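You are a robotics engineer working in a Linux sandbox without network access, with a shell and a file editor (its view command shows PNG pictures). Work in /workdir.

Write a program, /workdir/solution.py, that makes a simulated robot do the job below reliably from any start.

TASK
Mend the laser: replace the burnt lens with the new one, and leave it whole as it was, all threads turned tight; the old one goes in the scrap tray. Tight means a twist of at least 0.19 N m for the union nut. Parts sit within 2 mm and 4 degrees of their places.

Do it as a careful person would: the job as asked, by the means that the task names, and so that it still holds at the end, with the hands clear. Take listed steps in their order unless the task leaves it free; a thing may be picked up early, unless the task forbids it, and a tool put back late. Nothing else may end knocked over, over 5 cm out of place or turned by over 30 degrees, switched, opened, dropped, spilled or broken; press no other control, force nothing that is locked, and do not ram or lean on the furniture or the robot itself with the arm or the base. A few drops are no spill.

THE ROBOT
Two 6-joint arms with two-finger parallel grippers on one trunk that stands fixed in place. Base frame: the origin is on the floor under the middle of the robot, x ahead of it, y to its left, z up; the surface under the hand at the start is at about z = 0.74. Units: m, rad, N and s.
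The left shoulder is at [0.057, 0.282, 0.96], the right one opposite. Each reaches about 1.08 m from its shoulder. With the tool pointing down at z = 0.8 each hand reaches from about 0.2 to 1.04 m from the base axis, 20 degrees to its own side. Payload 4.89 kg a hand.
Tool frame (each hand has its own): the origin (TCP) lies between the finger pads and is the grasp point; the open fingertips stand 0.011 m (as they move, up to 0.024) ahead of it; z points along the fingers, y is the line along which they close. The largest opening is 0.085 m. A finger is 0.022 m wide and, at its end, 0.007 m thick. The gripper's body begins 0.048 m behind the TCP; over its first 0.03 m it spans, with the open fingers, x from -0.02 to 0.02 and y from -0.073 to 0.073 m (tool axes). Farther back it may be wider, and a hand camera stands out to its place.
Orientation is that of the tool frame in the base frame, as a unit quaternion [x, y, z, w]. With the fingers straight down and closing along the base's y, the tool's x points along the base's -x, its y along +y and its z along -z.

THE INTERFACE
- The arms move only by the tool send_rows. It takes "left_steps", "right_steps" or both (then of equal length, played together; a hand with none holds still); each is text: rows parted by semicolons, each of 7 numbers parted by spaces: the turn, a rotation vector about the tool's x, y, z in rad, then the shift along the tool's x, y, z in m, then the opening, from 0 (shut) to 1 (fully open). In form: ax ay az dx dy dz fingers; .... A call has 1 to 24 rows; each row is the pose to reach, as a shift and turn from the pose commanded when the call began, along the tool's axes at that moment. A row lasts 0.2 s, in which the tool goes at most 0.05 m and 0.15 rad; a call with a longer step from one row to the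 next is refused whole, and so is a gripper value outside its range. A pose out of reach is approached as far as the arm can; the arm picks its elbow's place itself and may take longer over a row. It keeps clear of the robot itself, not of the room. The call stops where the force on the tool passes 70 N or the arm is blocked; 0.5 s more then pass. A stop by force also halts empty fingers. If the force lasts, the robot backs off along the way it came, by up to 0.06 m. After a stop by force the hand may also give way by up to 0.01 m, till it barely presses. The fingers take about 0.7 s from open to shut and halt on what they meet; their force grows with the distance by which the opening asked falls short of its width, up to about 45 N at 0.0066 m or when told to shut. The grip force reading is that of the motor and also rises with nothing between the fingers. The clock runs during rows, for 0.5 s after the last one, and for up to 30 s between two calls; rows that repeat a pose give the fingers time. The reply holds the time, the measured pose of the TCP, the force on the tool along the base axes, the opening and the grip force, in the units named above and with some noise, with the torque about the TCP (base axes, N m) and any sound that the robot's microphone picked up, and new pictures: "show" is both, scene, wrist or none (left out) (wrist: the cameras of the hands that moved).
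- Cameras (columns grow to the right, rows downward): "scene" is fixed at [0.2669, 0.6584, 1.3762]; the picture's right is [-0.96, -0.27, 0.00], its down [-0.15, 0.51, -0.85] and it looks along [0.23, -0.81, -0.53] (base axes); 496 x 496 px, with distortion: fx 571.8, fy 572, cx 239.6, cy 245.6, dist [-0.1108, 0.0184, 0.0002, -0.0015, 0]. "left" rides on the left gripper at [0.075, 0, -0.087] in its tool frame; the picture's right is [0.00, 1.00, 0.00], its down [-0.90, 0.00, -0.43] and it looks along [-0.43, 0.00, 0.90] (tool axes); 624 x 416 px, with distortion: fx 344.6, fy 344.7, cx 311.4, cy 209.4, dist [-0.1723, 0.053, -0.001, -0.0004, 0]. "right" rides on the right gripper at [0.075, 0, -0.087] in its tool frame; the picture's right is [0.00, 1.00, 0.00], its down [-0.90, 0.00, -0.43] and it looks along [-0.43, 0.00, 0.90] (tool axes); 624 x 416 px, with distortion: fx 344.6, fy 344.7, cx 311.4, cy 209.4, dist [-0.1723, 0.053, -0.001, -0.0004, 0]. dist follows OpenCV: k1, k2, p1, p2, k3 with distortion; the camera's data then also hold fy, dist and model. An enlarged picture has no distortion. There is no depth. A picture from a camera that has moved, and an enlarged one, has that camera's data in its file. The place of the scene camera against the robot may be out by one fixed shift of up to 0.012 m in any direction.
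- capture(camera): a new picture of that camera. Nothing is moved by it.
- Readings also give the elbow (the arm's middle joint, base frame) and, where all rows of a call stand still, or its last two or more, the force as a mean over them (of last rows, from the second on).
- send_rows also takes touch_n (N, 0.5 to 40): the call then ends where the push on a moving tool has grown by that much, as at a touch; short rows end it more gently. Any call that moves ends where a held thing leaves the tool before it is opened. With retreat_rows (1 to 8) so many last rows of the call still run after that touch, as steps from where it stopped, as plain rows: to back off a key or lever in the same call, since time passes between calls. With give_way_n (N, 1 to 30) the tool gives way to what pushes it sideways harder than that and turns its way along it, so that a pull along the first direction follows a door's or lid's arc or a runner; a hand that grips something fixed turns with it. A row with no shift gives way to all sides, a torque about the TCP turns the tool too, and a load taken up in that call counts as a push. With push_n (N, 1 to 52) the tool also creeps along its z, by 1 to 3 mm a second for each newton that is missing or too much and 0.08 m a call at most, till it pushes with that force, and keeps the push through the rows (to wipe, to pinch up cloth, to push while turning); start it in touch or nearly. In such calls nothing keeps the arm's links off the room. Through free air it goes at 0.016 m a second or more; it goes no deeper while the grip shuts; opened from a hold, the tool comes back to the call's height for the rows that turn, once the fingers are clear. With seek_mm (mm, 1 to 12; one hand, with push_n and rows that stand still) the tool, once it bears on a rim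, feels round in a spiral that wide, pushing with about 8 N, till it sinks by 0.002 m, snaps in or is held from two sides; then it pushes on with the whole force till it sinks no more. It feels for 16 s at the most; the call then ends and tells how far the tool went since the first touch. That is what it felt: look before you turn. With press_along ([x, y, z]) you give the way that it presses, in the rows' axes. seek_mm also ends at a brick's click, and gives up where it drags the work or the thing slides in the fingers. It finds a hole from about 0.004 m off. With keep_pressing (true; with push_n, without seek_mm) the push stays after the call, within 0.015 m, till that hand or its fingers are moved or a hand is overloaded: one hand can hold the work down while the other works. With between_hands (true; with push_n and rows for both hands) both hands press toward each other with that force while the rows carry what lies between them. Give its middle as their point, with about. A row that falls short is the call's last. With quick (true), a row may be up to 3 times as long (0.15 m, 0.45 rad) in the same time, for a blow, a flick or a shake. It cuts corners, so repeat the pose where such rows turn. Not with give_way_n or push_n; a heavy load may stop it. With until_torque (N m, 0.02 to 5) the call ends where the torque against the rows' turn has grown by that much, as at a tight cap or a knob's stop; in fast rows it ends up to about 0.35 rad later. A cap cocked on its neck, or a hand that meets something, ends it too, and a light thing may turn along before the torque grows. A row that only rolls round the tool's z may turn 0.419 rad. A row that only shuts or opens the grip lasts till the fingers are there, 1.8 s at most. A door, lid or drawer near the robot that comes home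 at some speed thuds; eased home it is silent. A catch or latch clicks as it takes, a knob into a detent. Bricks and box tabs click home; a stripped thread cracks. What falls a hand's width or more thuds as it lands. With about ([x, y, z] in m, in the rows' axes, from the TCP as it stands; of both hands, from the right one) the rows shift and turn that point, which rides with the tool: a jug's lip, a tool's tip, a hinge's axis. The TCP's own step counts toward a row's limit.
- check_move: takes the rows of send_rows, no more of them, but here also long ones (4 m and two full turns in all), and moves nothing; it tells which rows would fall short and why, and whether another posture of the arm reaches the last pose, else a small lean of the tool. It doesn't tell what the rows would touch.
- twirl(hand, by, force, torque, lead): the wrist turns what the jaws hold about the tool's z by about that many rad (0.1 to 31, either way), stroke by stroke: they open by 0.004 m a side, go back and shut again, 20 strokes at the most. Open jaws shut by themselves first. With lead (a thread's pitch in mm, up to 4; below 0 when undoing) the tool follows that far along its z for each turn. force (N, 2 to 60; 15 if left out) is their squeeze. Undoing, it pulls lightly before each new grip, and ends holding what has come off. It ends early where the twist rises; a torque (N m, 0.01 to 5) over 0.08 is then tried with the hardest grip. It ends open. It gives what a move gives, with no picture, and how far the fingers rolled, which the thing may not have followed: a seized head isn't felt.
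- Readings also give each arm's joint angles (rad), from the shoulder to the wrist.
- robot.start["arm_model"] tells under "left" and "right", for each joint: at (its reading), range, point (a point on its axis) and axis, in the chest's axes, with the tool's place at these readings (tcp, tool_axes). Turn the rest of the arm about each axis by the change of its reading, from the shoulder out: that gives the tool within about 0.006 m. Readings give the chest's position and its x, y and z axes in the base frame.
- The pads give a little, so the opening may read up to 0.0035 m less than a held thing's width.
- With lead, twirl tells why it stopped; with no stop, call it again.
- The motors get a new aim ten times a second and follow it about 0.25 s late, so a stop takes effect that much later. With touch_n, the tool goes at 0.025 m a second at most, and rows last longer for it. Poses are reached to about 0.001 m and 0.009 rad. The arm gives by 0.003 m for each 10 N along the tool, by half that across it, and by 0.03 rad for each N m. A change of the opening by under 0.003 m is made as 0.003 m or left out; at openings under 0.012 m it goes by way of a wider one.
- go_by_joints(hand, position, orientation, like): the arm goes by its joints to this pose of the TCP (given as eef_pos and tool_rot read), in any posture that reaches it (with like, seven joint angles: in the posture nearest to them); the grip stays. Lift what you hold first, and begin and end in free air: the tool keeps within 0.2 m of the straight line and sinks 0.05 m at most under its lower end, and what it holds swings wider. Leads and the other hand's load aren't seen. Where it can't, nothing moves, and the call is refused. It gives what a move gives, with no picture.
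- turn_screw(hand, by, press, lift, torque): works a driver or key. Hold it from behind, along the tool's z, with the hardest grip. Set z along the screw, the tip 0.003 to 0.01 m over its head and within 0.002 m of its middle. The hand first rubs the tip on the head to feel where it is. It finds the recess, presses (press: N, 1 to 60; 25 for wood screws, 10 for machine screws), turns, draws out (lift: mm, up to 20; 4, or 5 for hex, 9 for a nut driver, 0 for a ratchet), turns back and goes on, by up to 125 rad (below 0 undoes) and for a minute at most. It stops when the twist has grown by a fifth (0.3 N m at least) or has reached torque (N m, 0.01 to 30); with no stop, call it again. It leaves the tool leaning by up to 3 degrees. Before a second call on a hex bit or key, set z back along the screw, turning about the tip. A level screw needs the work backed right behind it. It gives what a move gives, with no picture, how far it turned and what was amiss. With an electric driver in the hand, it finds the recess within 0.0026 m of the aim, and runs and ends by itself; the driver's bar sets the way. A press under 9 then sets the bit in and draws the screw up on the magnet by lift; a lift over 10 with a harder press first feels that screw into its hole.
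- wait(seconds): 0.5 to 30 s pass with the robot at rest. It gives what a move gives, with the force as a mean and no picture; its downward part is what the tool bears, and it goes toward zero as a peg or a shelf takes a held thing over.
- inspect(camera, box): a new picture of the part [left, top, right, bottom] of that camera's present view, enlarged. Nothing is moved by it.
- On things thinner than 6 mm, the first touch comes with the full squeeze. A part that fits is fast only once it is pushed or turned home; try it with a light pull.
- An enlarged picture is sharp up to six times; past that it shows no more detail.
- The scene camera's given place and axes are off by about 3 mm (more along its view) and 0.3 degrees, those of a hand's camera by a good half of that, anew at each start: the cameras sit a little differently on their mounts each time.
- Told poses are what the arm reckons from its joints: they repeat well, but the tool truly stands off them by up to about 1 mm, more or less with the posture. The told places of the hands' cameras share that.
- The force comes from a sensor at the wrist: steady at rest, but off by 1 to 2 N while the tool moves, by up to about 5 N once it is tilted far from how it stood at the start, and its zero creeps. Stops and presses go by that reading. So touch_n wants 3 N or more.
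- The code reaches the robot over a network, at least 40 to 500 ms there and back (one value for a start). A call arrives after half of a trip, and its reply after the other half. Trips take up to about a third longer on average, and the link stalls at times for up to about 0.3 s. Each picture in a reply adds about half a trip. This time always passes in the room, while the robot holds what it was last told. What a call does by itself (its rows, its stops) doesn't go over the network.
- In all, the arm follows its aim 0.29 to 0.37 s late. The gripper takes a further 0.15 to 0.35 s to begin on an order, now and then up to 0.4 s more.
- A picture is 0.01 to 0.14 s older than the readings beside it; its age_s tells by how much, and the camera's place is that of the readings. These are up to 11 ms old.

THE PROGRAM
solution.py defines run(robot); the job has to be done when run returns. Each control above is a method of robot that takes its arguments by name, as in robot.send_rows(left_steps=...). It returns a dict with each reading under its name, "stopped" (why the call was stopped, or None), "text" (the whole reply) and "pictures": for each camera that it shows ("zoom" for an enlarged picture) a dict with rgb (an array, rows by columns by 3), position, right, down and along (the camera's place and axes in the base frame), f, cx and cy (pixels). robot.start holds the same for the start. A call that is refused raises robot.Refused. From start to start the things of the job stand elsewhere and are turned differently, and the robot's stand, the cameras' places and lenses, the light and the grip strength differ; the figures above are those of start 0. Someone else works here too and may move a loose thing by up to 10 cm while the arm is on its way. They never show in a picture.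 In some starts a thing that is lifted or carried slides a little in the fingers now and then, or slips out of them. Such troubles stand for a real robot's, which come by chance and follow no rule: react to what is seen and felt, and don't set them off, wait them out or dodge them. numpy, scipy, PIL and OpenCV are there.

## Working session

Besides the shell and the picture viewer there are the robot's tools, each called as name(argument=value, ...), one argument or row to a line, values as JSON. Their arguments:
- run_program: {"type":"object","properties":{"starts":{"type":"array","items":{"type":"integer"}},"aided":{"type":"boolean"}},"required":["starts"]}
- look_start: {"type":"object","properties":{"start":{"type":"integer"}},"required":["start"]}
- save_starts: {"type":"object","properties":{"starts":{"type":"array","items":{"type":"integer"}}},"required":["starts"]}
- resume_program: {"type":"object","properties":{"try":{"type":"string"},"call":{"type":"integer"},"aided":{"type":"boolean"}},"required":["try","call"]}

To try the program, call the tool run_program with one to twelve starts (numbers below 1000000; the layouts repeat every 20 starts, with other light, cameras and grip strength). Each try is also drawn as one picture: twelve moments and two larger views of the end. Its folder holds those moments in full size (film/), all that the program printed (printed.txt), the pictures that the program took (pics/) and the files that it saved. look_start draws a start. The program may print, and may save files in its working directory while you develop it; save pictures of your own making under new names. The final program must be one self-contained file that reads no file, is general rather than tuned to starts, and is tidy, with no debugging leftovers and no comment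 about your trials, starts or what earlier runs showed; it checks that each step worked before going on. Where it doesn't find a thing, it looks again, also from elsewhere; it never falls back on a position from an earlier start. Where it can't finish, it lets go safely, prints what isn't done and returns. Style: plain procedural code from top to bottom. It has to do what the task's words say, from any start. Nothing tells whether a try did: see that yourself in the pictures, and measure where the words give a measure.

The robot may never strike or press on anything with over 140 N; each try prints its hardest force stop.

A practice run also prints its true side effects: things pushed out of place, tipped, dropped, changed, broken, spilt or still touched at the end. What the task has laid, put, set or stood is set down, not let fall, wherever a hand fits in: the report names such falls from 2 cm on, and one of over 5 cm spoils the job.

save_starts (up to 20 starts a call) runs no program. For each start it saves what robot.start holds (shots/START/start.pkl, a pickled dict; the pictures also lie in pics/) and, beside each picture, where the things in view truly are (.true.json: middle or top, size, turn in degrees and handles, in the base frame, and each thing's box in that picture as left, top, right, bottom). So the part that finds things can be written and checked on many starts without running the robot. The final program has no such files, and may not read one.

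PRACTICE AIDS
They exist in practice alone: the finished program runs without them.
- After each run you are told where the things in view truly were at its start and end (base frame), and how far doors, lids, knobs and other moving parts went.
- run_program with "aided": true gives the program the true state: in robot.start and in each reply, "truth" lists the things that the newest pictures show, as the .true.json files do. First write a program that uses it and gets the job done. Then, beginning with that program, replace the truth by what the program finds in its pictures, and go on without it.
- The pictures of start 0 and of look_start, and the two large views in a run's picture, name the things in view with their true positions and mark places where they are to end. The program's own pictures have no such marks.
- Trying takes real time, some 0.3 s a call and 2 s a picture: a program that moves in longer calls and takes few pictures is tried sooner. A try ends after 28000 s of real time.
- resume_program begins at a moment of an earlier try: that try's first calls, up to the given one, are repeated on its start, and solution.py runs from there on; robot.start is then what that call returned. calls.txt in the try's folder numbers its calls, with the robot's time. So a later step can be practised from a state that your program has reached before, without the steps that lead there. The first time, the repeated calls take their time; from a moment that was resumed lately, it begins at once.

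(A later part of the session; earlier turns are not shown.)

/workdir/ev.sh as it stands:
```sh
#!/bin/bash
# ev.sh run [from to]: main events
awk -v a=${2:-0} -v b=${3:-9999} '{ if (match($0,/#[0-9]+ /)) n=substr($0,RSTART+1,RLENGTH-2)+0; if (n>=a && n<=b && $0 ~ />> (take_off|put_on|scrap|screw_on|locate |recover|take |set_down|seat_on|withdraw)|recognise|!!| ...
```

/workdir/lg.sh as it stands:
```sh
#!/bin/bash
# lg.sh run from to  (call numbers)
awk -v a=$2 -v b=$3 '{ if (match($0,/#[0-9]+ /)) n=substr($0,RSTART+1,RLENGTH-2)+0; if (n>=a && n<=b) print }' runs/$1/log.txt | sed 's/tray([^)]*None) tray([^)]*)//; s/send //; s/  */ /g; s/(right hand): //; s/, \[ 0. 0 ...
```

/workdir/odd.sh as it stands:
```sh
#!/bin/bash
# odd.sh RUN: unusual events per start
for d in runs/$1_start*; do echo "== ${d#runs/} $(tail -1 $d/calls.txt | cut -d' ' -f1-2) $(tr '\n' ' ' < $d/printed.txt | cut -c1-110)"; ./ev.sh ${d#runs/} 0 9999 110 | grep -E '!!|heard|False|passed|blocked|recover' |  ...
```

run_program(
  starts=[200,201,202,203,204,205,206,207,208,209,210,211],
  aided=true,
)

```text
start 200: the program ran to its end; ended at 573 s after 298 calls; force stops 0; side effects: none; picture: runs/039_start200/film.png
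truly, at the start (base frame, m): new lens middle [0.573, 0.05, 0.748], turned 166.0 degrees; outer cone middle [0.48, 0.065, 0.876], turned -90.0 degrees; union nut middle [0.48, 0.065, 0.839], turned -90.0 degrees; scrap tray top [0.536, -0.076, 0.744], turned 117.0 degrees; scrap tray middle [0.536, -0.076, 0.752], turned -63.0 degrees; black sample mount middle [0.5, -0.2, 0.75], turned -90.0 degrees; blue tray middle [0.555, 0.408, 0.757], turned -90.0 degrees; head leaflet middle [0.73, 0.038, 0.873], turned -89.0 degrees; green sample mount middle [0.39, -0.2, 0.75], turned -90.0 degrees; sample box left back ear middle [0.549, -0.289, 0.741], turned to 0.0 degrees (shut 90.0, open 0.0); sample box left side middle [0.453, -0.289, 0.741], turned to 0.0 degrees (shut 90.0, open 0.0); sample box left lid wing middle [0.643, -0.298, 0.741], turned to 0.0 degrees (shut 90.0, open 0.0); nozzle tip middle [0.405, 0.362, 0.756], turned 90.0 degrees; nozzle tip middle [0.405, 0.312, 0.756], turned 90.0 degrees
truly, at the end (base frame, m): new lens middle [0.48, 0.065, 0.823], turned 149.0 degrees; inner cone middle [0.48, 0.065, 0.867], turned -90.0 degrees; outer cone middle [0.48, 0.065, 0.876], turned -90.0 degrees; union nut middle [0.48, 0.065, 0.839], turned 81.0 degrees; burnt lens middle [0.535, -0.079, 0.752], turned -98.0 degrees; scrap tray top [0.536, -0.076, 0.744], turned 117.0 degrees; head leaflet middle [0.73, 0.038, 0.873], turned -89.0 degrees; scrap tray middle [0.536, -0.076, 0.752], turned -63.0 degrees; nozzle tip middle [0.405, 0.312, 0.756], turned 90.0 degrees; black sample mount middle [0.5, -0.2, 0.75], turned -90.0 degrees; nozzle tip middle [0.405, 0.362, 0.756], turned 90.0 degrees; nozzle tip middle [0.355, 0.312, 0.756], turned 90.0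 degrees; blue tray middle [0.555, 0.408, 0.757], turned -90.0 degrees; green sample mount middle [0.39, -0.2, 0.75], turned -90.0 degrees; nozzle tip middle [0.355, 0.362, 0.756], turned 90.0 degrees; nozzle tip middle [0.305, 0.312, 0.756], turned 90.0 degrees
truly, parts that move: sample box left back ear turns from 90 (shut) to 0 (open) degrees: 0 at the start, 0 to 0 on the way, 0 at the end; sample box left side turns from 90 (shut) to 0 (open) degrees: 0 at the start, 0 to 0 on the way, 0 at the end; sample box left lid wing turns from 90 (shut) to 0 (open) degrees: 0 at the start, 0 to 0 on the way, 0 at the end; sample box left front ear turns from 90 (shut) to 0 (open) degrees: 0 at the start, 0 to 0 on the way, 0 at the end; sample box back wall turns from 90 (shut) to 0 (open) degrees: -0 at the start, -0 to -0 on the way, -0 at the end; sample box lid turns from 90 (shut) to 0 (open) degrees: 0 at the start, 0 to 0 on the way, 0 at the end; sample box lid flap turns from 90 (shut) to 0 (open) degrees: 0 at the start, 0 to 0 on the way, 0 at the end
The nut is on its seat and tight at 0.47 N m.
The laser is mended.

start 201: the program ran to its end; ended at 513 s after 300 calls; force stops 0; side effects: none; picture: runs/039_start201/film.png
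truly, at the start (base frame, m): new lens middle [0.489, 0.155, 0.748], turned 68.0 degrees; outer cone middle [0.53, 0.015, 0.876], turned -90.0 degrees; union nut middle [0.53, 0.015, 0.839], turned -90.0 degrees; scrap tray top [0.599, -0.12, 0.744], turned 104.0 degrees; scrap tray middle [0.599, -0.12, 0.752], turned -76.0 degrees; black sample mount middle [0.55, -0.25, 0.75], turned -90.0 degrees; green sample mount middle [0.44, -0.25, 0.75], turned -90.0 degrees; sample box left side middle [0.503, -0.339, 0.741], turned to 0.0 degrees (shut 90.0, open 0.0); sample box left back ear middle [0.599, -0.339, 0.741], turned to 0.0 degrees (shut 90.0, open 0.0); nozzle tip middle [0.455, 0.262, 0.756], turned 90.0 degrees; sample box left front ear middle [0.406, -0.339, 0.741], turned to 0.0 degrees (shut 90.0, open 0.0); head leaflet middle [0.815, 0.005, 0.873], turned -100.0 degrees; nozzle tip middle [0.455, 0.312, 0.756], turned 90.0 degrees; nozzle tip middle [0.405, 0.262, 0.756], turned 90.0 degrees; sample box left lid wing middle [0.693, -0.348, 0.741], turned to 0.0 degrees (shut 90.0, open 0.0); nozzle tip middle [0.405, 0.312, 0.756], turned 90.0 degrees
truly, at the end (base frame, m): new lens middle [0.53, 0.015, 0.823], turned 68.0 degrees; inner cone middle [0.53, 0.015, 0.867], turned -90.0 degrees; outer cone middle [0.53, 0.015, 0.876], turned -90.0 degrees; union nut middle [0.53, 0.015, 0.839], turned 82.0 degrees; burnt lens middle [0.598, -0.121, 0.752], turned -115.0 degrees; scrap tray top [0.599, -0.12, 0.744], turned 104.0 degrees; scrap tray middle [0.599, -0.12, 0.752], turned -76.0 degrees; head leaflet middle [0.815, 0.005, 0.873], turned -100.0 degrees; nozzle tip middle [0.455, 0.262, 0.756], turned 90.0 degrees; black sample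 mount middle [0.55, -0.25, 0.75], turned -90.0 degrees; nozzle tip middle [0.405, 0.262, 0.756], turned 90.0 degrees; green sample mount middle [0.44, -0.25, 0.75], turned -90.0 degrees; nozzle tip middle [0.455, 0.312, 0.756], turned 90.0 degrees; nozzle tip middle [0.405, 0.312, 0.756], turned 90.0 degrees; blue tray middle [0.605, 0.358, 0.757], turned -90.0 degrees
truly, parts that move: sample box left side turns from 90 (shut) to 0 (open) degrees: 0 at the start, 0 to 0 on the way, 0 at the end; sample box left back ear turns from 90 (shut) to 0 (open) degrees: 0 at the start, 0 to 0 on the way, 0 at the end; sample box left front ear turns from 90 (shut) to 0 (open) degrees: 0 at the start, 0 to 0 on the way, 0 at the end; sample box left lid wing turns from 90 (shut) to 0 (open) degrees: 0 at the start, 0 to 0 on the way, 0 at the end; sample box back wall turns from 90 (shut) to 0 (open) degrees: -0 at the start, -0 to -0 on the way, -0 at the end; sample box lid turns from 90 (shut) to 0 (open) degrees: 0 at the start, 0 to 0 on the way, 0 at the end; sample box lid flap turns from 90 (shut) to 0 (open) degrees: 0 at the start, 0 to 0 on the way, 0 at the end
The nut is on its seat and tight at 0.44 N m.
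The laser is mended.

start 202: the program ran to its end; ended at 629 s after 378 calls; force stops 0; side effects: none; picture: runs/039_start202/film.png
truly, at the start (base frame, m): new lens middle [0.418, 0.096, 0.748], turned -71.0 degrees; inner cone middle [0.43, -0.035, 0.867], turned -90.0 degrees; outer cone middle [0.43, -0.035, 0.876], turned -90.0 degrees; union nut middle [0.43, -0.035, 0.839], turned -90.0 degrees; scrap tray top [0.5, -0.183, 0.744], turned 65.0 degrees; box leaflet middle [0.819, -0.5, 0.873], turned -90.0 degrees; sample box lid flap middle [0.677, -0.5, 0.741], turned to 0.0 degrees (shut 90.0, open 0.0); sample box left lid wing middle [0.593, -0.398, 0.741], turned to 0.0 degrees (shut 90.0, open 0.0); head leaflet middle [0.723, -0.049, 0.873], turned -96.0 degrees; sample box lid middle [0.591, -0.5, 0.741], turned to 0.0 degrees (shut 90.0, open 0.0); blue tray middle [0.505, 0.308, 0.757], turned -90.0 degrees; sample box right lid wing middle [0.593, -0.602, 0.741], turned to 0.0 degrees (shut 90.0, open 0.0); sample box left back ear middle [0.499, -0.389, 0.741], turned to 0.0 degrees (shut 90.0, open 0.0); sample box back wall middle [0.5, -0.5, 0.741], turned to -0.0 degrees (shut 90.0, open 0.0); nozzle tip middle [0.355, 0.212, 0.756], turned 90.0 degrees; nozzle tip middle [0.355, 0.262, 0.756], turned 90.0 degrees
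truly, at the end (base frame, m): new lens middle [0.43, -0.035, 0.823], turned -74.0 degrees; inner cone middle [0.43, -0.035, 0.867], turned -90.0 degrees; outer cone middle [0.43, -0.035, 0.876], turned -90.0 degrees; union nut middle [0.43, -0.035, 0.839], turned 83.0 degrees; burnt lens middle [0.499, -0.183, 0.752], turned -98.0 degrees; scrap tray top [0.5, -0.183, 0.744], turned 65.0 degrees; scrap tray middle [0.5, -0.183, 0.752], turned -115.0 degrees; head leaflet middle [0.723, -0.049, 0.873], turned -96.0 degrees; nozzle tip middle [0.355, 0.212, 0.756], turned 90.0 degrees; black sample mount middle [0.45, -0.3, 0.75], turned -90.0 degrees; nozzle tip middle [0.305, 0.212, 0.756], turned 90.0 degrees; green sample mount middle [0.34, -0.3, 0.75], turned -90.0 degrees; nozzle tip middle [0.255, 0.212, 0.756], turned 90.0 degrees; nozzle tip middle [0.355, 0.262, 0.756], turned 90.0 degrees; blue tray middle [0.505, 0.308, 0.757], turned -90.0 degrees; nozzle tip middle [0.305, 0.262, 0.756], turned 90.0 degrees
truly, parts that move: sample box lid flap turns from 90 (shut) to 0 (open) degrees: 0 at the start, 0 to 0 on the way, 0 at the end; sample box left lid wing turns from 90 (shut) to 0 (open) degrees: 0 at the start, 0 to 0 on the way, 0 at the end; sample box lid turns from 90 (shut) to 0 (open) degrees: 0 at the start, 0 to 0 on the way, 0 at the end; sample box right lid wing turns from 90 (shut) to 0 (open) degrees: 0 at the start, 0 to 0 on the way, 0 at the end; sample box left back ear turns from 90 (shut) to 0 (open) degrees: 0 at the start, 0 to 0 on the way, 0 at the end; sample box back wall turns from 90 (shut) to 0 (open) degrees: -0 at the start, -0 to -0 on the way, -0 at the end; sample box right back ear turns from 90 (shut) to 0 (open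) degrees: 0 at the start, 0 to 0 on the way, 0 at the end; sample box left side turns from 90 (shut) to 0 (open) degrees: 0 at the start, 0 to 0 on the way, 0 at the end
The nut is on its seat and tight at 0.46 N m.
The laser is mended.

start 203: the program ran to its end; ended at 512 s after 303 calls; force stops 0; side effects: none; picture: runs/039_start203/film.png
truly, at the start (base frame, m): new lens middle [0.638, 0.118, 0.748], turned 112.0 degrees; outer cone middle [0.53, 0.065, 0.876], turned -90.0 degrees; union nut middle [0.53, 0.065, 0.839], turned -90.0 degrees; scrap tray top [0.637, -0.054, 0.744], turned 107.0 degrees; nozzle tip middle [0.455, 0.312, 0.756], turned 90.0 degrees; nozzle tip middle [0.455, 0.362, 0.756], turned 90.0 degrees; nozzle tip middle [0.405, 0.312, 0.756], turned 90.0 degrees; nozzle tip middle [0.405, 0.362, 0.756], turned 90.0 degrees; nozzle tip middle [0.355, 0.312, 0.756], turned 90.0 degrees; nozzle tip middle [0.355, 0.362, 0.756], turned 90.0 degrees; blue tray middle [0.605, 0.408, 0.757], turned -90.0 degrees; black sample mount middle [0.55, -0.2, 0.75], turned -90.0 degrees; green sample mount middle [0.44, -0.2, 0.75], turned -90.0 degrees; sample box left side middle [0.503, -0.289, 0.741], turned to 0.0 degrees (shut 90.0, open 0.0); sample box left back ear middle [0.599, -0.289, 0.741], turned to 0.0 degrees (shut 90.0, open 0.0); sample box left front ear middle [0.406, -0.289, 0.741], turned to 0.0 degrees (shut 90.0, open 0.0)
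truly, at the end (base frame, m): new lens middle [0.53, 0.065, 0.823], turned 112.0 degrees; inner cone middle [0.53, 0.065, 0.867], turned -90.0 degrees; outer cone middle [0.53, 0.065, 0.876], turned -90.0 degrees; union nut middle [0.53, 0.065, 0.839], turned 88.0 degrees; burnt lens middle [0.638, -0.054, 0.752], turned -46.0 degrees; scrap tray top [0.637, -0.054, 0.744], turned 107.0 degrees; scrap tray middle [0.637, -0.054, 0.752], turned -73.0 degrees; head leaflet middle [0.844, 0.093, 0.873], turned -94.0 degrees; nozzle tip middle [0.455, 0.312, 0.756], turned 90.0 degrees; nozzle tip middle [0.455, 0.362, 0.756], turned 90.0 degrees; black sample mount middle [0.55, -0.2, 0.75], turned -90.0 degrees; nozzle tip middle [0.405, 0.362, 0.756], turned 90.0 degrees; nozzle tip middle [0.405, 0.312, 0.756], turned 90.0 degrees; nozzle tip middle [0.355, 0.362, 0.756], turned 90.0 degrees; green sample mount middle [0.44, -0.2, 0.75], turned -90.0 degrees; blue tray middle [0.605, 0.408, 0.757], turned -90.0 degrees
truly, parts that move: sample box left side turns from 90 (shut) to 0 (open) degrees: 0 at the start, 0 to 0 on the way, 0 at the end; sample box left back ear turns from 90 (shut) to 0 (open) degrees: 0 at the start, 0 to 0 on the way, 0 at the end; sample box left front ear turns from 90 (shut) to 0 (open) degrees: 0 at the start, 0 to 0 on the way, 0 at the end; sample box left lid wing turns from 90 (shut) to 0 (open) degrees: 0 at the start, 0 to 0 on the way, 0 at the end; sample box back wall turns from 90 (shut) to 0 (open) degrees: -0 at the start, -0 to -0 on the way, -0 at the end; sample box lid turns from 90 (shut) to 0 (open) degrees: 0 at the start, 0 to 0 on the way, 0 at the end
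The nut is on its seat and tight at 0.51 N m.
The laser is mended.

start 204: the program ran to its end; ended at 612 s after 306 calls; force stops 0; side effects: none; picture: runs/039_start204/film.png
truly, at the start (base frame, m): new lens middle [0.414, 0.016, 0.748], turned 164.0 degrees; outer cone middle [0.48, -0.085, 0.876], turned -90.0 degrees; union nut middle [0.48, -0.085, 0.839], turned -90.0 degrees; scrap tray top [0.612, -0.166, 0.744], turned 62.0 degrees; black sample mount middle [0.5, -0.35, 0.75], turned -90.0 degrees; sample box left lid wing middle [0.643, -0.448, 0.741], turned to 0.0 degrees (shut 90.0, open 0.0); scrap tray middle [0.612, -0.166, 0.752], turned -118.0 degrees; sample box left back ear middle [0.549, -0.439, 0.741], turned to 0.0 degrees (shut 90.0, open 0.0); head leaflet middle [0.804, -0.106, 0.873], turned -92.0 degrees; nozzle tip middle [0.405, 0.162, 0.756], turned 90.0 degrees; sample box left side middle [0.453, -0.439, 0.741], turned to 0.0 degrees (shut 90.0, open 0.0); green sample mount middle [0.39, -0.35, 0.75], turned -90.0 degrees; nozzle tip middle [0.355, 0.162, 0.756], turned 90.0 degrees; nozzle tip middle [0.405, 0.212, 0.756], turned 90.0 degrees; sample box lid middle [0.641, -0.55, 0.741], turned to 0.0 degrees (shut 90.0, open 0.0); sample box back wall middle [0.55, -0.55, 0.741], turned to -0.0 degrees (shut 90.0, open 0.0)
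truly, at the end (base frame, m): new lens middle [0.48, -0.085, 0.823], turned 164.0 degrees; inner cone middle [0.48, -0.085, 0.867], turned -90.0 degrees; outer cone middle [0.48, -0.085, 0.876], turned -90.0 degrees; union nut middle [0.48, -0.085, 0.839], turned 82.0 degrees; burnt lens middle [0.611, -0.166, 0.752], turned 22.0 degrees; scrap tray top [0.612, -0.166, 0.744], turned 62.0 degrees; scrap tray middle [0.612, -0.166, 0.752], turned -118.0 degrees; head leaflet middle [0.804, -0.106, 0.873], turned -92.0 degrees; nozzle tip middle [0.405, 0.162, 0.756], turned 90.0 degrees; black sample mount middle [0.5, -0.35, 0.75], turned -90.0 degrees; nozzle tip middle [0.355, 0.162, 0.756], turned 90.0 degrees; green sample mount middle [0.39, -0.35, 0.75], turned -90.0 degrees; nozzle tip middle [0.305, 0.162, 0.756], turned 90.0 degrees; nozzle tip middle [0.405, 0.212, 0.756], turned 90.0 degrees; nozzle tip middle [0.355, 0.212, 0.756], turned 90.0 degrees; nozzle tip middle [0.305, 0.212, 0.756], turned 90.0 degrees
truly, parts that move: sample box left lid wing turns from 90 (shut) to 0 (open) degrees: 0 at the start, 0 to 0 on the way, 0 at the end; sample box left back ear turns from 90 (shut) to 0 (open) degrees: 0 at the start, 0 to 0 on the way, 0 at the end; sample box left side turns from 90 (shut) to 0 (open) degrees: 0 at the start, 0 to 0 on the way, 0 at the end; sample box lid turns from 90 (shut) to 0 (open) degrees: 0 at the start, 0 to 0 on the way, 0 at the end; sample box back wall turns from 90 (shut) to 0 (open) degrees: -0 at the start, -0 to -0 on the way, -0 at the end; sample box lid flap turns from 90 (shut) to 0 (open) degrees: 0 at the start, 0 to 0 on the way, 0 at the end; sample box left front ear turns from 90 (shut) to 0 (open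) degrees: 0 at the start, 0 to 0 on the way, 0 at the end
The nut is on its seat and tight at 0.45 N m.
The laser is mended.

start 205: the program ran to its end; ended at 622 s after 309 calls; force stops 0; side effects: none; picture: runs/039_start205/film.png
truly, at the start (base frame, m): new lens middle [0.342, -0.055, 0.748], turned -134.0 degrees; inner cone middle [0.43, 0.065, 0.867], turned -90.0 degrees; outer cone middle [0.43, 0.065, 0.876], turned -90.0 degrees; union nut middle [0.43, 0.065, 0.839], turned -90.0 degrees; scrap tray top [0.502, -0.073, 0.744], turned 81.0 degrees; head leaflet middle [0.704, 0.057, 0.873], turned -98.0 degrees; black sample mount middle [0.45, -0.2, 0.75], turned -90.0 degrees; sample box left lid wing middle [0.593, -0.298, 0.741], turned to 0.0 degrees (shut 90.0, open 0.0); scrap tray middle [0.502, -0.073, 0.752], turned -99.0 degrees; sample box left back ear middle [0.499, -0.289, 0.741], turned to 0.0 degrees (shut 90.0, open 0.0); nozzle tip middle [0.355, 0.312, 0.756], turned 90.0 degrees
truly, at the end (base frame, m): new lens middle [0.43, 0.065, 0.823], turned -128.0 degrees; inner cone middle [0.43, 0.065, 0.867], turned -56.0 degrees; outer cone middle [0.43, 0.065, 0.876], turned -56.0 degrees; union nut middle [0.43, 0.065, 0.839], turned 82.0 degrees; burnt lens middle [0.503, -0.074, 0.752], turned 5.0 degrees; scrap tray top [0.502, -0.073, 0.744], turned 81.0 degrees; scrap tray middle [0.502, -0.073, 0.752], turned -99.0 degrees; head leaflet middle [0.704, 0.057, 0.873], turned -98.0 degrees; nozzle tip middle [0.355, 0.312, 0.756], turned 90.0 degrees; black sample mount middle [0.45, -0.2, 0.75], turned -90.0 degrees; nozzle tip middle [0.305, 0.312, 0.756], turned 90.0 degrees; green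 sample mount middle [0.34, -0.2, 0.75], turned -90.0 degrees; nozzle tip middle [0.255, 0.312, 0.756], turned 90.0 degrees; nozzle tip middle [0.355, 0.362, 0.756], turned 90.0 degrees; blue tray middle [0.505, 0.408, 0.757], turned -90.0 degrees; nozzle tip middle [0.305, 0.362, 0.756], turned 90.0 degrees
truly, parts that move: sample box left lid wing turns from 90 (shut) to 0 (open) degrees: 0 at the start, 0 to 0 on the way, 0 at the end; sample box left back ear turns from 90 (shut) to 0 (open) degrees: 0 at the start, 0 to 0 on the way, 0 at the end; sample box left front ear turns from 90 (shut) to 0 (open) degrees: 0 at the start, 0 to 0 on the way, 0 at the end; sample box left side turns from 90 (shut) to 0 (open) degrees: 0 at the start, 0 to 0 on the way, 0 at the end; sample box front wall turns from 90 (shut) to 0 (open) degrees: -0 at the start, -0 to -0 on the way, -0 at the end; sample box wall top turns from 90 (shut) to 0 (open) degrees: 0 at the start, 0 to 0 on the way, 0 at the end; sample box back wall turns from 90 (shut) to 0 (open) degrees: -0 at the start, -0 to -0 on the way, -0 at the end; sample box lid turns from 90 (shut) to 0 (open) degrees: 0 at the start, 0 to 0 on the way, 0 at the end
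The nut is on its seat and tight at 0.54 N m.
The laser is mended.

start 206: the program ran to its end; ended at 508 s after 303 calls; force stops 0; side effects: none; picture: runs/039_start206/film.png
truly, at the start (base frame, m): new lens middle [0.639, 0.133, 0.748], turned -102.0 degrees; outer cone middle [0.53, 0.065, 0.876], turned -90.0 degrees; union nut middle [0.53, 0.065, 0.839], turned -90.0 degrees; scrap tray top [0.51, -0.074, 0.744], turned 80.0 degrees; black sample mount middle [0.55, -0.2, 0.75], turned -90.0 degrees; scrap tray middle [0.51, -0.074, 0.752], turned -100.0 degrees; green sample mount middle [0.44, -0.2, 0.75], turned -90.0 degrees; nozzle tip middle [0.455, 0.312, 0.756], turned 90.0 degrees; nozzle tip middle [0.405, 0.312, 0.756], turned 90.0 degrees; sample box left side middle [0.503, -0.289, 0.741], turned to 0.0 degrees (shut 90.0, open 0.0); sample box left back ear middle [0.599, -0.289, 0.741], turned to 0.0 degrees (shut 90.0, open 0.0); nozzle tip middle [0.455, 0.362, 0.756], turned 90.0 degrees; nozzle tip middle [0.405, 0.362, 0.756], turned 90.0 degrees; nozzle tip middle [0.355, 0.312, 0.756], turned 90.0 degrees; sample box left front ear middle [0.406, -0.289, 0.741], turned to 0.0 degrees (shut 90.0, open 0.0); nozzle tip middle [0.355, 0.362, 0.756], turned 90.0 degrees
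truly, at the end (base frame, m): new lens middle [0.53, 0.065, 0.823], turned -102.0 degrees; inner cone middle [0.531, 0.065, 0.867], turned -91.0 degrees; outer cone middle [0.531, 0.065, 0.876], turned -91.0 degrees; union nut middle [0.53, 0.065, 0.839], turned 88.0 degrees; burnt lens middle [0.509, -0.076, 0.752], turned -81.0 degrees; scrap tray top [0.51, -0.074, 0.744], turned 80.0 degrees; scrap tray middle [0.51, -0.074, 0.752], turned -100.0 degrees; head leaflet middle [0.85, 0.054, 0.873], turned -75.0 degrees; nozzle tip middle [0.455, 0.312, 0.756], turned 90.0 degrees; black sample mount middle [0.55, -0.2, 0.75], turned -90.0 degrees; nozzle tip middle [0.455, 0.362, 0.756], turned 90.0 degrees; nozzle tip middle [0.405, 0.362, 0.756], turned 90.0 degrees; nozzle tip middle [0.405, 0.312, 0.756], turned 90.0 degrees; green sample mount middle [0.44, -0.2, 0.75], turned -90.0 degrees; nozzle tip middle [0.355, 0.362, 0.756], turned 90.0 degrees; nozzle tip middle [0.355, 0.312, 0.756], turned 90.0 degrees
truly, parts that move: sample box left side turns from 90 (shut) to 0 (open) degrees: 0 at the start, 0 to 0 on the way, 0 at the end; sample box left back ear turns from 90 (shut) to 0 (open) degrees: 0 at the start, 0 to 0 on the way, 0 at the end; sample box left front ear turns from 90 (shut) to 0 (open) degrees: 0 at the start, 0 to 0 on the way, 0 at the end; sample box left lid wing turns from 90 (shut) to 0 (open) degrees: 0 at the start, 0 to 0 on the way, 0 at the end; sample box back wall turns from 90 (shut) to 0 (open) degrees: -0 at the start, -0 to -0 on the way, -0 at the end; sample box front wall turns from 90 (shut) to 0 (open) degrees: -0 at the start, -0 to -0 on the way, -0 at the end; sample box wall top turns from 90 (shut) to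 0 (open) degrees: 0 at the start, 0 to 0 on the way, 0 at the end
The nut is on its seat and tight at 0.42 N m.
The laser is mended.

start 207: the program ran to its end; ended at 546 s after 303 calls; force stops 0; side effects: none; picture: runs/039_start207/film.png
truly, at the start (base frame, m): new lens middle [0.809, -0.054, 0.748], turned 102.0 degrees; outer cone middle [0.78, 0.065, 0.876], turned -90.0 degrees; union nut middle [0.78, 0.065, 0.839], turned -90.0 degrees; scrap tray top [0.906, -0.086, 0.744], turned 91.0 degrees; nozzle tip middle [0.705, 0.362, 0.756], turned 90.0 degrees; nozzle tip middle [0.655, 0.362, 0.756], turned 90.0 degrees; nozzle tip middle [0.705, 0.312, 0.756], turned 90.0 degrees; nozzle tip middle [0.655, 0.312, 0.756], turned 90.0 degrees; nozzle tip middle [0.605, 0.362, 0.756], turned 90.0 degrees; nozzle tip middle [0.605, 0.312, 0.756], turned 90.0 degrees; blue tray middle [0.855, 0.408, 0.757], turned -90.0 degrees; sample box left front ear middle [0.656, -0.289, 0.741], turned to 0.0 degrees (shut 90.0, open 0.0); green sample mount middle [0.69, -0.2, 0.75], turned -90.0 degrees; sample box inner wall middle [0.612, -0.4, 0.741], turned to 0.0 degrees (shut 90.0, open 0.0); sample box wall top middle [0.634, -0.4, 0.741], turned to 0.0 degrees (shut 90.0, open 0.0); sample box front wall middle [0.657, -0.4, 0.741], turned to -0.0 degrees (shut 90.0, open 0.0)
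truly, at the end (base frame, m): new lens middle [0.78, 0.065, 0.823], turned 102.0 degrees; inner cone middle [0.78, 0.065, 0.867], turned -90.0 degrees; outer cone middle [0.78, 0.065, 0.876], turned -90.0 degrees; union nut middle [0.78, 0.065, 0.839], turned 84.0 degrees; burnt lens middle [0.903, -0.085, 0.752], turned -132.0 degrees; scrap tray top [0.906, -0.086, 0.744], turned 91.0 degrees; scrap tray middle [0.906, -0.086, 0.752], turned -89.0 degrees; nozzle tip middle [0.705, 0.312, 0.756], turned 90.0 degrees; black sample mount middle [0.8, -0.2, 0.75], turned -90.0 degrees; head leaflet middle [1.115, 0.069, 0.873], turned -84.0 degrees; nozzle tip middle [0.655, 0.312, 0.756], turned 90.0 degrees; green sample mount middle [0.69, -0.2, 0.75], turned -90.0 degrees; nozzle tip middle [0.605, 0.312, 0.756], turned 90.0 degrees; nozzle tip middle [0.705, 0.362, 0.756], turned 90.0 degrees; nozzle tip middle [0.605, 0.362, 0.756], turned 90.0 degrees; nozzle tip middle [0.655, 0.362, 0.756], turned 90.0 degrees
truly, parts that move: sample box left front ear turns from 90 (shut) to 0 (open) degrees: 0 at the start, 0 to 0 on the way, 0 at the end; sample box inner wall turns from 90 (shut) to 0 (open) degrees: 0 at the start, 0 to 0 on the way, 0 at the end; sample box wall top turns from 90 (shut) to 0 (open) degrees: 0 at the start, 0 to 0 on the way, 0 at the end; sample box front wall turns from 90 (shut) to 0 (open) degrees: -0 at the start, -0 to -0 on the way, -0 at the end; sample box left side turns from 90 (shut) to 0 (open) degrees: 0 at the start, 0 to 0 on the way, 0 at the end; sample box right front ear turns from 90 (shut) to 0 (open) degrees: 0 at the start, 0 to 0 on the way, 0 at the end; sample box left back ear turns from 90 (shut) to 0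 (open) degrees: 0 at the start, 0 to 0 on the way, 0 at the end; sample box left lid wing turns from 90 (shut) to 0 (open) degrees: 0 at the start, 0 to 0 on the way, 0 at the end
The nut is on its seat and tight at 0.44 N m.
The laser is mended.

start 208: the program ran to its end; ended at 536 s after 311 calls; force stops 0; side effects: none; picture: runs/039_start208/film.png
truly, at the start (base frame, m): new lens middle [0.464, 0.175, 0.748], turned 11.0 degrees; outer cone middle [0.43, 0.015, 0.876], turned -90.0 degrees; union nut middle [0.43, 0.015, 0.839], turned -90.0 degrees; scrap tray top [0.534, -0.134, 0.744], turned 65.0 degrees; blue tray middle [0.505, 0.358, 0.757], turned -90.0 degrees; sample box left lid wing middle [0.593, -0.348, 0.741], turned to 0.0 degrees (shut 90.0, open 0.0); black sample mount middle [0.45, -0.25, 0.75], turned -90.0 degrees; scrap tray middle [0.534, -0.134, 0.752], turned -115.0 degrees; sample box left back ear middle [0.499, -0.339, 0.741], turned to 0.0 degrees (shut 90.0, open 0.0); nozzle tip middle [0.355, 0.312, 0.756], turned 90.0 degrees; sample box lid middle [0.591, -0.45, 0.741], turned to 0.0 degrees (shut 90.0, open 0.0); sample box left side middle [0.403, -0.339, 0.741], turned to 0.0 degrees (shut 90.0, open 0.0); nozzle tip middle [0.355, 0.262, 0.756], turned 90.0 degrees; box leaflet middle [0.819, -0.45, 0.873], turned -90.0 degrees; sample box back wall middle [0.5, -0.45, 0.741], turned to -0.0 degrees (shut 90.0, open 0.0); sample box lid flap middle [0.677, -0.45, 0.741], turned to 0.0 degrees (shut 90.0, open 0.0)
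truly, at the end (base frame, m): new lens middle [0.43, 0.015, 0.823], turned 11.0 degrees; inner cone middle [0.429, 0.016, 0.867], turned -124.0 degrees; outer cone middle [0.429, 0.016, 0.876], turned -124.0 degrees; union nut middle [0.43, 0.015, 0.839], turned 88.0 degrees; burnt lens middle [0.534, -0.134, 0.752], turned -63.0 degrees; scrap tray top [0.534, -0.134, 0.744], turned 65.0 degrees; scrap tray middle [0.534, -0.134, 0.752], turned -115.0 degrees; head leaflet middle [0.75, 0.024, 0.873], turned -95.0 degrees; nozzle tip middle [0.355, 0.262, 0.756], turned 90.0 degrees; black sample mount middle [0.45, -0.25, 0.75], turned -90.0 degrees; nozzle tip middle [0.305, 0.262, 0.756], turned 90.0 degrees; green sample mount middle [0.34, -0.25, 0.75], turned -90.0 degrees; blue tray middle [0.505, 0.358, 0.757], turned -90.0 degrees; nozzle tip middle [0.255, 0.262, 0.756], turned 90.0 degrees; nozzle tip middle [0.355, 0.312, 0.756], turned 90.0 degrees; nozzle tip middle [0.305, 0.312, 0.756], turned 90.0 degrees
truly, parts that move: sample box left lid wing turns from 90 (shut) to 0 (open) degrees: 0 at the start, 0 to 0 on the way, 0 at the end; sample box left back ear turns from 90 (shut) to 0 (open) degrees: 0 at the start, 0 to 0 on the way, 0 at the end; sample box lid turns from 90 (shut) to 0 (open) degrees: 0 at the start, 0 to 0 on the way, 0 at the end; sample box left side turns from 90 (shut) to 0 (open) degrees: 0 at the start, 0 to 0 on the way, 0 at the end; sample box back wall turns from 90 (shut) to 0 (open) degrees: -0 at the start, -0 to -0 on the way, -0 at the end; sample box lid flap turns from 90 (shut) to 0 (open) degrees: 0 at the start, 0 to 0 on the way, 0 at the end; sample box left front ear turns from 90 (shut) to 0 (open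) degrees: 0 at the start, 0 to 0 on the way, 0 at the end; sample box inner wall turns from 90 (shut) to 0 (open) degrees: 0 at the start, 0 to 0 on the way, 0 at the end
The nut is on its seat and tight at 0.65 N m.
The laser is mended.

start 209: the program ran to its end; ended at 527 s after 301 calls; force stops 0; side effects: none; picture: runs/039_start209/film.png
truly, at the start (base frame, m): new lens middle [0.354, 0.062, 0.748], turned -9.0 degrees; outer cone middle [0.48, 0.065, 0.876], turned -90.0 degrees; union nut middle [0.48, 0.065, 0.839], turned -90.0 degrees; scrap tray top [0.553, -0.07, 0.744], turned 73.0 degrees; black sample mount middle [0.5, -0.2, 0.75], turned -90.0 degrees; scrap tray middle [0.553, -0.07, 0.752], turned -107.0 degrees; sample box left back ear middle [0.549, -0.289, 0.741], turned to 0.0 degrees (shut 90.0, open 0.0); green sample mount middle [0.39, -0.2, 0.75], turned -90.0 degrees; sample box left side middle [0.453, -0.289, 0.741], turned to 0.0 degrees (shut 90.0, open 0.0); sample box left lid wing middle [0.643, -0.298, 0.741], turned to 0.0 degrees (shut 90.0, open 0.0); nozzle tip middle [0.405, 0.312, 0.756], turned 90.0 degrees; sample box left front ear middle [0.356, -0.289, 0.741], turned to 0.0 degrees (shut 90.0, open 0.0); nozzle tip middle [0.405, 0.362, 0.756], turned 90.0 degrees; nozzle tip middle [0.355, 0.312, 0.756], turned 90.0 degrees; sample box back wall middle [0.55, -0.4, 0.741], turned to -0.0 degrees (shut 90.0, open 0.0); blue tray middle [0.555, 0.408, 0.757], turned -90.0 degrees
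truly, at the end (base frame, m): new lens middle [0.48, 0.065, 0.823], turned -10.0 degrees; inner cone middle [0.48, 0.065, 0.867], turned -91.0 degrees; outer cone middle [0.48, 0.065, 0.876], turned -91.0 degrees; union nut middle [0.48, 0.065, 0.839], turned 81.0 degrees; burnt lens middle [0.552, -0.069, 0.752], turned -150.0 degrees; scrap tray top [0.553, -0.07, 0.744], turned 73.0 degrees; scrap tray middle [0.553, -0.07, 0.752], turned -107.0 degrees; head leaflet middle [0.8, 0.082, 0.873], turned -85.0 degrees; nozzle tip middle [0.405, 0.312, 0.756], turned 90.0 degrees; black sample mount middle [0.5, -0.2, 0.75], turned -90.0 degrees; nozzle tip middle [0.405, 0.362, 0.756], turned 90.0 degrees; nozzle tip middle [0.355, 0.312, 0.756], turned 90.0 degrees; blue tray middle [0.555, 0.408, 0.757], turned -90.0 degrees; green sample mount middle [0.39, -0.2, 0.75], turned -90.0 degrees; nozzle tip middle [0.355, 0.362, 0.756], turned 90.0 degrees; nozzle tip middle [0.305, 0.312, 0.756], turned 90.0 degrees
truly, parts that move: sample box left back ear turns from 90 (shut) to 0 (open) degrees: 0 at the start, 0 to 0 on the way, 0 at the end; sample box left side turns from 90 (shut) to 0 (open) degrees: 0 at the start, 0 to 0 on the way, 0 at the end; sample box left lid wing turns from 90 (shut) to 0 (open) degrees: 0 at the start, 0 to 0 on the way, 0 at the end; sample box left front ear turns from 90 (shut) to 0 (open) degrees: 0 at the start, 0 to 0 on the way, 0 at the end; sample box back wall turns from 90 (shut) to 0 (open) degrees: -0 at the start, -0 to -0 on the way, -0 at the end; sample box lid turns from 90 (shut) to 0 (open) degrees: 0 at the start, 0 to 0 on the way, 0 at the end
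The nut is on its seat and tight at 0.69 N m.
The laser is mended.

start 210: the program ran to its end; ended at 587 s after 346 calls; force stops 0; side effects: none; picture: runs/039_start210/film.png
truly, at the start (base frame, m): new lens middle [0.597, 0.034, 0.748], turned 78.0 degrees; outer cone middle [0.53, -0.085, 0.876], turned -90.0 degrees; union nut middle [0.53, -0.085, 0.839], turned -90.0 degrees; scrap tray top [0.639, -0.128, 0.744], turned 81.0 degrees; nozzle tip middle [0.455, 0.212, 0.756], turned 90.0 degrees; nozzle tip middle [0.455, 0.162, 0.756], turned 90.0 degrees; sample box left lid wing middle [0.693, -0.448, 0.741], turned to 0.0 degrees (shut 90.0, open 0.0); sample box left back ear middle [0.599, -0.439, 0.741], turned to 0.0 degrees (shut 90.0, open 0.0); blue tray middle [0.605, 0.258, 0.757], turned -90.0 degrees; nozzle tip middle [0.405, 0.212, 0.756], turned 90.0 degrees; nozzle tip middle [0.405, 0.162, 0.756], turned 90.0 degrees; black sample mount middle [0.55, -0.35, 0.75], turned -90.0 degrees; sample box lid middle [0.691, -0.55, 0.741], turned to 0.0 degrees (shut 90.0, open 0.0); sample box back wall middle [0.6, -0.55, 0.741], turned to -0.0 degrees (shut 90.0, open 0.0); box leaflet middle [0.919, -0.55, 0.873], turned -90.0 degrees; nozzle tip middle [0.355, 0.212, 0.756], turned 90.0 degrees
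truly, at the end (base frame, m): new lens middle [0.53, -0.085, 0.823], turned 82.0 degrees; inner cone middle [0.53, -0.085, 0.867], turned -90.0 degrees; outer cone middle [0.53, -0.085, 0.876], turned -90.0 degrees; union nut middle [0.53, -0.085, 0.839], turned 81.0 degrees; burnt lens middle [0.639, -0.129, 0.752], turned -81.0 degrees; scrap tray top [0.639, -0.128, 0.744], turned 81.0 degrees; scrap tray middle [0.639, -0.128, 0.752], turned -99.0 degrees; nozzle tip middle [0.455, 0.162, 0.756], turned 90.0 degrees; black sample mount middle [0.55, -0.35, 0.75], turned -90.0 degrees; head leaflet middle [0.866, -0.098, 0.873], turned -93.0 degrees; nozzle tip middle [0.405, 0.162, 0.756], turned 90.0 degrees; green sample mount middle [0.44, -0.35, 0.75], turned -90.0 degrees; nozzle tip middle [0.355, 0.162, 0.756], turned 90.0 degrees; nozzle tip middle [0.455, 0.212, 0.756], turned 90.0 degrees; nozzle tip middle [0.405, 0.212, 0.756], turned 90.0 degrees; nozzle tip middle [0.355, 0.212, 0.756], turned 90.0 degrees
truly, parts that move: sample box left lid wing turns from 90 (shut) to 0 (open) degrees: 0 at the start, 0 to 0 on the way, 0 at the end; sample box left back ear turns from 90 (shut) to 0 (open) degrees: 0 at the start, 0 to 0 on the way, 0 at the end; sample box lid turns from 90 (shut) to 0 (open) degrees: 0 at the start, 0 to 0 on the way, 0 at the end; sample box back wall turns from 90 (shut) to 0 (open) degrees: -0 at the start, -0 to -0 on the way, -0 at the end; sample box lid flap turns from 90 (shut) to 0 (open) degrees: 0 at the start, 0 to 0 on the way, 0 at the end; sample box left side turns from 90 (shut) to 0 (open) degrees: 0 at the start, 0 to 0 on the way, 0 at the end; sample box right lid wing turns from 90 (shut) to 0 (open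) degrees: 0 at the start, 0 to 0 on the way, 0 at the end; sample box right back ear turns from 90 (shut) to 0 (open) degrees: 0 at the start, 0 to 0 on the way, 0 at the end
The nut is on its seat and tight at 0.53 N m.
The laser is mended.

start 211: the program ran to its end; ended at 573 s after 300 calls; force stops 0; side effects: none; picture: runs/039_start211/film.png
truly, at the start (base frame, m): new lens middle [0.62, 0.089, 0.748], turned 39.0 degrees; outer cone middle [0.53, 0.065, 0.876], turned -90.0 degrees; union nut middle [0.53, 0.065, 0.839], turned -90.0 degrees; scrap tray top [0.651, -0.093, 0.744], turned 100.0 degrees; black sample mount middle [0.55, -0.2, 0.75], turned -90.0 degrees; green sample mount middle [0.44, -0.2, 0.75], turned -90.0 degrees; blue tray middle [0.605, 0.408, 0.757], turned -90.0 degrees; nozzle tip middle [0.455, 0.362, 0.756], turned 90.0 degrees; nozzle tip middle [0.455, 0.312, 0.756], turned 90.0 degrees; sample box left side middle [0.503, -0.289, 0.741], turned to 0.0 degrees (shut 90.0, open 0.0); sample box left back ear middle [0.599, -0.289, 0.741], turned to 0.0 degrees (shut 90.0, open 0.0); scrap tray middle [0.651, -0.093, 0.752], turned -80.0 degrees; nozzle tip middle [0.405, 0.362, 0.756], turned 90.0 degrees; nozzle tip middle [0.405, 0.312, 0.756], turned 90.0 degrees; sample box left front ear middle [0.406, -0.289, 0.741], turned to 0.0 degrees (shut 90.0, open 0.0); sample box left lid wing middle [0.693, -0.298, 0.741], turned to 0.0 degrees (shut 90.0, open 0.0)
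truly, at the end (base frame, m): new lens middle [0.53, 0.065, 0.823], turned 40.0 degrees; inner cone middle [0.53, 0.065, 0.867], turned -88.0 degrees; outer cone middle [0.53, 0.065, 0.876], turned -88.0 degrees; union nut middle [0.53, 0.065, 0.839], turned 104.0 degrees; burnt lens middle [0.65, -0.094, 0.752], turned -132.0 degrees; scrap tray top [0.651, -0.093, 0.744], turned 100.0 degrees; scrap tray middle [0.651, -0.093, 0.752], turned -80.0 degrees; head leaflet middle [0.848, 0.076, 0.873], turned -84.0 degrees; nozzle tip middle [0.455, 0.312, 0.756], turned 90.0 degrees; nozzle tip middle [0.455, 0.362, 0.756], turned 90.0 degrees; black sample mount middle [0.55, -0.2, 0.75], turned -90.0 degrees; nozzle tip middle [0.405, 0.362, 0.756], turned 90.0 degrees; nozzle tip middle [0.405, 0.312, 0.756], turned 90.0 degrees; green sample mount middle [0.44, -0.2, 0.75], turned -90.0 degrees; blue tray middle [0.605, 0.408, 0.757], turned -90.0 degrees; nozzle tip middle [0.355, 0.312, 0.756], turned 90.0 degrees
truly, parts that move: sample box left side turns from 90 (shut) to 0 (open) degrees: 0 at the start, 0 to 0 on the way, 0 at the end; sample box left back ear turns from 90 (shut) to 0 (open) degrees: 0 at the start, 0 to 0 on the way, 0 at the end; sample box left front ear turns from 90 (shut) to 0 (open) degrees: 0 at the start, 0 to 0 on the way, 0 at the end; sample box left lid wing turns from 90 (shut) to 0 (open) degrees: 0 at the start, 0 to 0 on the way, 0 at the end; sample box lid turns from 90 (shut) to 0 (open) degrees: 0 at the start, 0 to 0 on the way, 0 at the end; sample box back wall turns from 90 (shut) to 0 (open) degrees: -0 at the start, -0 to -0 on the way, -0 at the end; sample box lid flap turns from 90 (shut) to 0 (open) degrees: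 0 at the start, 0 to 0 on the way, 0 at the end; sample box front wall turns from 90 (shut) to 0 (open) degrees: -0 at the start, -0 to -0 on the way, -0 at the end
The nut is on its seat and tight at 0.41 N m.
The laser is mended.
```

```bash
cd /workdir && cp v/main_v6.py solution.py; ./odd.sh 039
```

```text
== 039_start200 298 573.2 The nut is on its seat and tight at 0.47 N m. The laser is mended. 
== 039_start201 300 512.6 The nut is on its seat and tight at 0.44 N m. The laser is mended. 
== 039_start202 378 629.4 The nut is on its seat and tight at 0.46 N m. The laser is mended. 
166 !! reach_for Slipped 
166 !! take Slipped 
166 >> recover 
271 !! seat_on_head Slipped 
271 >> recover 
== 039_start203 303 511.8 The nut is on its seat and tight at 0.51 N m. The laser is mended. 
== 039_start204 306 611.4 The nut is on its seat and tight at 0.45 N m. The laser is mended. 
== 039_start205 309 621.5 The nut is on its seat and tight at 0.54 N m. The laser is mended. 
== 039_start206 303 507.8 The nut is on its seat and tight at 0.42 N m. The laser is mended. 
== 039_start207 303 545.8 The nut is on its seat and tight at 0.44 N m. The laser is mended. 
== 039_start208 311 535.6 The nut is on its seat and tight at 0.65 N m. The laser is mended. 
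== 039_start209 301 527.1 The nut is on its seat and tight at 0.69 N m. The laser is mended. 
== 039_start210 346 587.2 The nut is on its seat and tight at 0.53 N m. The laser is mended. 
162 !! reach_for Slipped 
162 !! take Slipped 
162 >> recover 
== 039_start211 300 573.4 The nut is on its seat and tight at 0.41 N m. The laser is mended. 
```

```bash
cd /workdir; ./lg.sh 039_start211 272 296 170 | grep -v capture; echo; ./lg.sh 039_start206 272 296 170 | grep -v capture
```

```text
 #272 t495.2 {'until_torque': 0.12} n23 p [529.8 64.7 863.4] F [5.5, 3.0, 1.6] Tz 0.05 w 0.0568 g 30.1 
 TRUTH nut(530, 65, 805, 0)
 #273 t497.7 n2 p [529.8 64.7 863.4] F [0.6, -0.3, 1.4] Tz 0.0 w 0.0724 g 0.2 
 TRUTH nut(530, 65, 806, 0)
 #274 t500.2 n8 p [529.2 64.5 862.5] F [0.6, -0.2, 1.2] Tz -0.01 w 0.0724 g 0.0 
 #275 t501.3 n1 p [529.2 64.4 863.2] F [0.8, -0.5, 1.3] Tz -0.02 w 0.0724 g 0.0 
 #276 t503.6 n2 p [529.9 64.5 863.9] F [2.3, 0.9, 4.2] Tz 0.01 w 0.0568 g 29.5 
 TRUTH nut(530, 65, 805, 0)
 #277 t504.7 n1 p [529.9 64.5 863.9] F [4.2, 2.5, 1.5] Tz -0.02 w 0.0568 g 29.6 
 #278 t510.2 {'until_torque': 0.12} n23 p [529.7 64.9 862.5] F [1.7, 1.5, 5.0] Tz 0.06 w 0.0568 g 29.2 
 #279 t512.4 n2 p [529.7 64.9 862.5] F [0.9, -0.1, 1.2] Tz 0.01 w 0.0724 g 0.1 
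 #280 t514.9 n8 p [529.3 64.1 861.5] F [0.7, -0.3, 1.3] Tz 0.0 w 0.0724 g 0.1 
 #281 t516.0 n1 p [529.3 64.2 862.6] F [0.7, 0.3, 1.2] Tz -0.01 w 0.0724 g 0.2 
 #282 t517.8 n2 p [529.8 64.3 862.8] F [2.6, 1.0, 1.2] Tz 0.0 w 0.0568 g 29.9 
 #283 t518.9 n1 p [529.8 64.3 862.8] F [0.9, -0.3, 4.4] Tz 0.01 w 0.0568 g 29.4 
 #284 t525.7 {'until_torque': 0.12} n23 p [529.6 65.1 861.8] F [0.6, 0.6, 1.9] Tz -0.11 w 0.0568 g 29.6 stopped in row 21 the torque grew by the amount asked; the command
 TRUTH nut(530, 65, 804, 0)
 #285 t531.2 {'until_torque': 0.55} n23 p [529.7 65. 861.6] F [-1.9, -2.1, 3.9] Tz 0.15 w 0.0568 g 30.1 
 #286 t537.5 {'until_torque': 0.29000000000000004} n23 p [529.8 65. 861.6] F [-1.0, -1.3, 3.6] Tz 0.23 w 0.0568 g 29.5 
 #287 t543.0 {'until_torque': 0.21} n23 p [529.8 65. 861.6] F [0.6, 0.0, 1.2] Tz 0.23 w 0.0568 g 29.8 
 #288 t550.9 {'until_torque': 0.21} n23 p [529.9 64.9 861.4] F [0.7, -0.3, 2.2] Tz 0.28 w 0.0572 g 29.6 
 #289 t556.8 {'until_torque': 0.15999999999999998} n23 p [529.9 64.8 861.4] F [1.5, 0.3, 1.2] Tz -0.07 w 0.0572 g 29.5 stopped in row 20 the torque grew by the amount ask
 #290 t557.9 n1 p [529.9 64.8 861.3] F [-2.3, -1.3, 3.7] Tz 0.4 w 0.0572 g 29.7 
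 >> let_go 
 #291 t560.0 n2 p [529.9 64.8 861.3] F [0.6, 0.2, 1.2] Tz -0.02 w 0.0616 g 0.2 
 #292 t561.5 n2 p [529.9 64.8 861.3] F [0.7, 0.1, 1.4] Tz -0.03 w 0.0716 g 0.0 
 #293 t563.0 n3 p [529.9 64.8 904.1] F [0.9, 0.2, 0.7] Tz -0.01 w 0.0716 g 0.0 
<< screw_on 0.410
>> find_on_head (nut)
 #294 t564.7 n2 p [530. 64.8 904.2] F [1.1, 0.4, 0.9] Tz -0.02 w 0.0851 g 0.1 
 #295 t565.8 n1 p [529.1 64. 919.5] F [0.8, -0.2, 1.1] Tz -0.02 w 0.0851 g 0.0 

 #272 t434.3 n2 p [529.9 64.8 864.2] F [-1.4, -0.6, 0.4] Tz 0.04 w 0.0571 g 31.7 
 #273 t435.2 n1 p [529.9 64.8 864.1] F [-0.1, -0.7, 1.7] Tz 0.0 w 0.0571 g 31.3 
 #274 t440.5 {'until_torque': 0.12} n23 p [529.7 65.6 863.2] F [-0.5, 2.9, 0.8] Tz 0.03 w 0.0568 g 31.2 
 TRUTH nut(530, 65, 805, 0)
 #275 t442.0 n2 p [530.6 64.8 862.3] F [-0.2, 0.3, 0.2] Tz 0.0 w 0.0725 g 0.0 
 #276 t444.3 n8 p [530.4 64.9 862.6] F [-0.4, 0.0, -0.2] Tz 0.0 w 0.0725 g 0.1 
 #277 t445.2 n1 p [530. 64.9 863.5] F [-0.3, -0.1, -0.5] Tz 0.0 w 0.0725 g 0.1 
 #278 t447.6 n2 p [529.7 64.9 863.6] F [-1.1, -0.7, 0.1] Tz -0.02 w 0.0568 g 32.3 
 #279 t448.5 n1 p [529.7 64.9 863.5] F [-3.0, -1.9, 4.9] Tz 0.03 w 0.0568 g 31.5 
 #280 t453.8 {'until_torque': 0.12} n23 p [529.9 65.6 862.6] F [-3.3, 1.0, 2.9] Tz 0.05 w 0.0568 g 31.5 
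 #281 t456.1 n2 p [529.8 65.6 862.6] F [-0.1, -0.1, -0.3] Tz 0.0 w 0.0725 g 0.0 
 #282 t458.5 n8 p [530.3 65. 861.8] F [-0.2, 0.4, -0.3] Tz -0.01 w 0.0725 g 0.0 
 #283 t459.4 n1 p [530.3 64.7 862.8] F [-0.3, 0.3, -0.3] Tz 0.0 w 0.0725 g 0.0 
 #284 t461.7 n2 p [529.9 64.7 862.9] F [2.0, 1.3, -0.3] Tz -0.03 w 0.0568 g 32.0 
 #285 t462.6 n1 p [529.9 64.7 862.9] F [-1.3, -0.7, 2.6] Tz -0.04 w 0.0568 g 31.7 
 #286 t467.5 {'until_torque': 0.12} n23 p [529.6 65.7 861.8] F [0.4, 0.8, -0.5] Tz -0.2 w 0.0568 g 31.8 stopped in row 22 the torque grew by the amount asked; the command
 TRUTH nut(530, 65, 804, 0)
 #287 t472.8 {'until_torque': 0.65} n23 p [529.7 65.6 861.8] F [2.2, 1.0, -0.2] Tz 0.24 w 0.0568 g 31.2 
 #288 t480.9 {'until_torque': 0.21000000000000002} n23 p [529.7 65.5 861.8] F [-1.2, -0.9, -0.2] Tz 0.13 w 0.0568 g 31.7 
 #289 t486.2 {'until_torque': 0.32} n23 p [529.7 65.4 861.7] F [-1.5, -1.0, 2.3] Tz 0.35 w 0.0568 g 31.9 
 #290 t491.5 {'until_torque': 0.10000000000000003} n23 p [529.7 65.3 861.7] F [-2.5, -0.6, 2.8] Tz 0.2 w 0.0571 g 32.2 stopped in row 23 the torque grew by the amount ask
 #291 t492.6 n1 p [529.7 65.3 861.7] F [-2.6, -1.3, 1.7] Tz 0.35 w 0.0568 g 32.2 
 #292 t493.6 n1 p [529.7 65.3 861.6] F [-2.8, -1.5, 2.1] Tz 0.33 w 0.0571 g 32.0 
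 #293 t494.4 n1 p [529.7 65.3 861.6] F [0.8, -0.3, 0.0] Tz 0.42 w 0.0571 g 32.2 
 >> let_go 
 #294 t496.0 n2 p [529.7 65.3 861.6] F [0.1, -0.2, 0.0] Tz 0.0 w 0.0616 g 0.0 
 #295 t497.5 n2 p [529.7 65.3 861.7] F [-0.2, 0.0, -0.1] Tz -0.01 w 0.0717 g 0.1 
 #296 t498.8 n3 p [529.6 65. 904.9] F [0.1, 0.2, -0.6] Tz -0.02 w 0.0717 g 0.0 
<< screw_on 0.420
>> find_on_head (nut)
```

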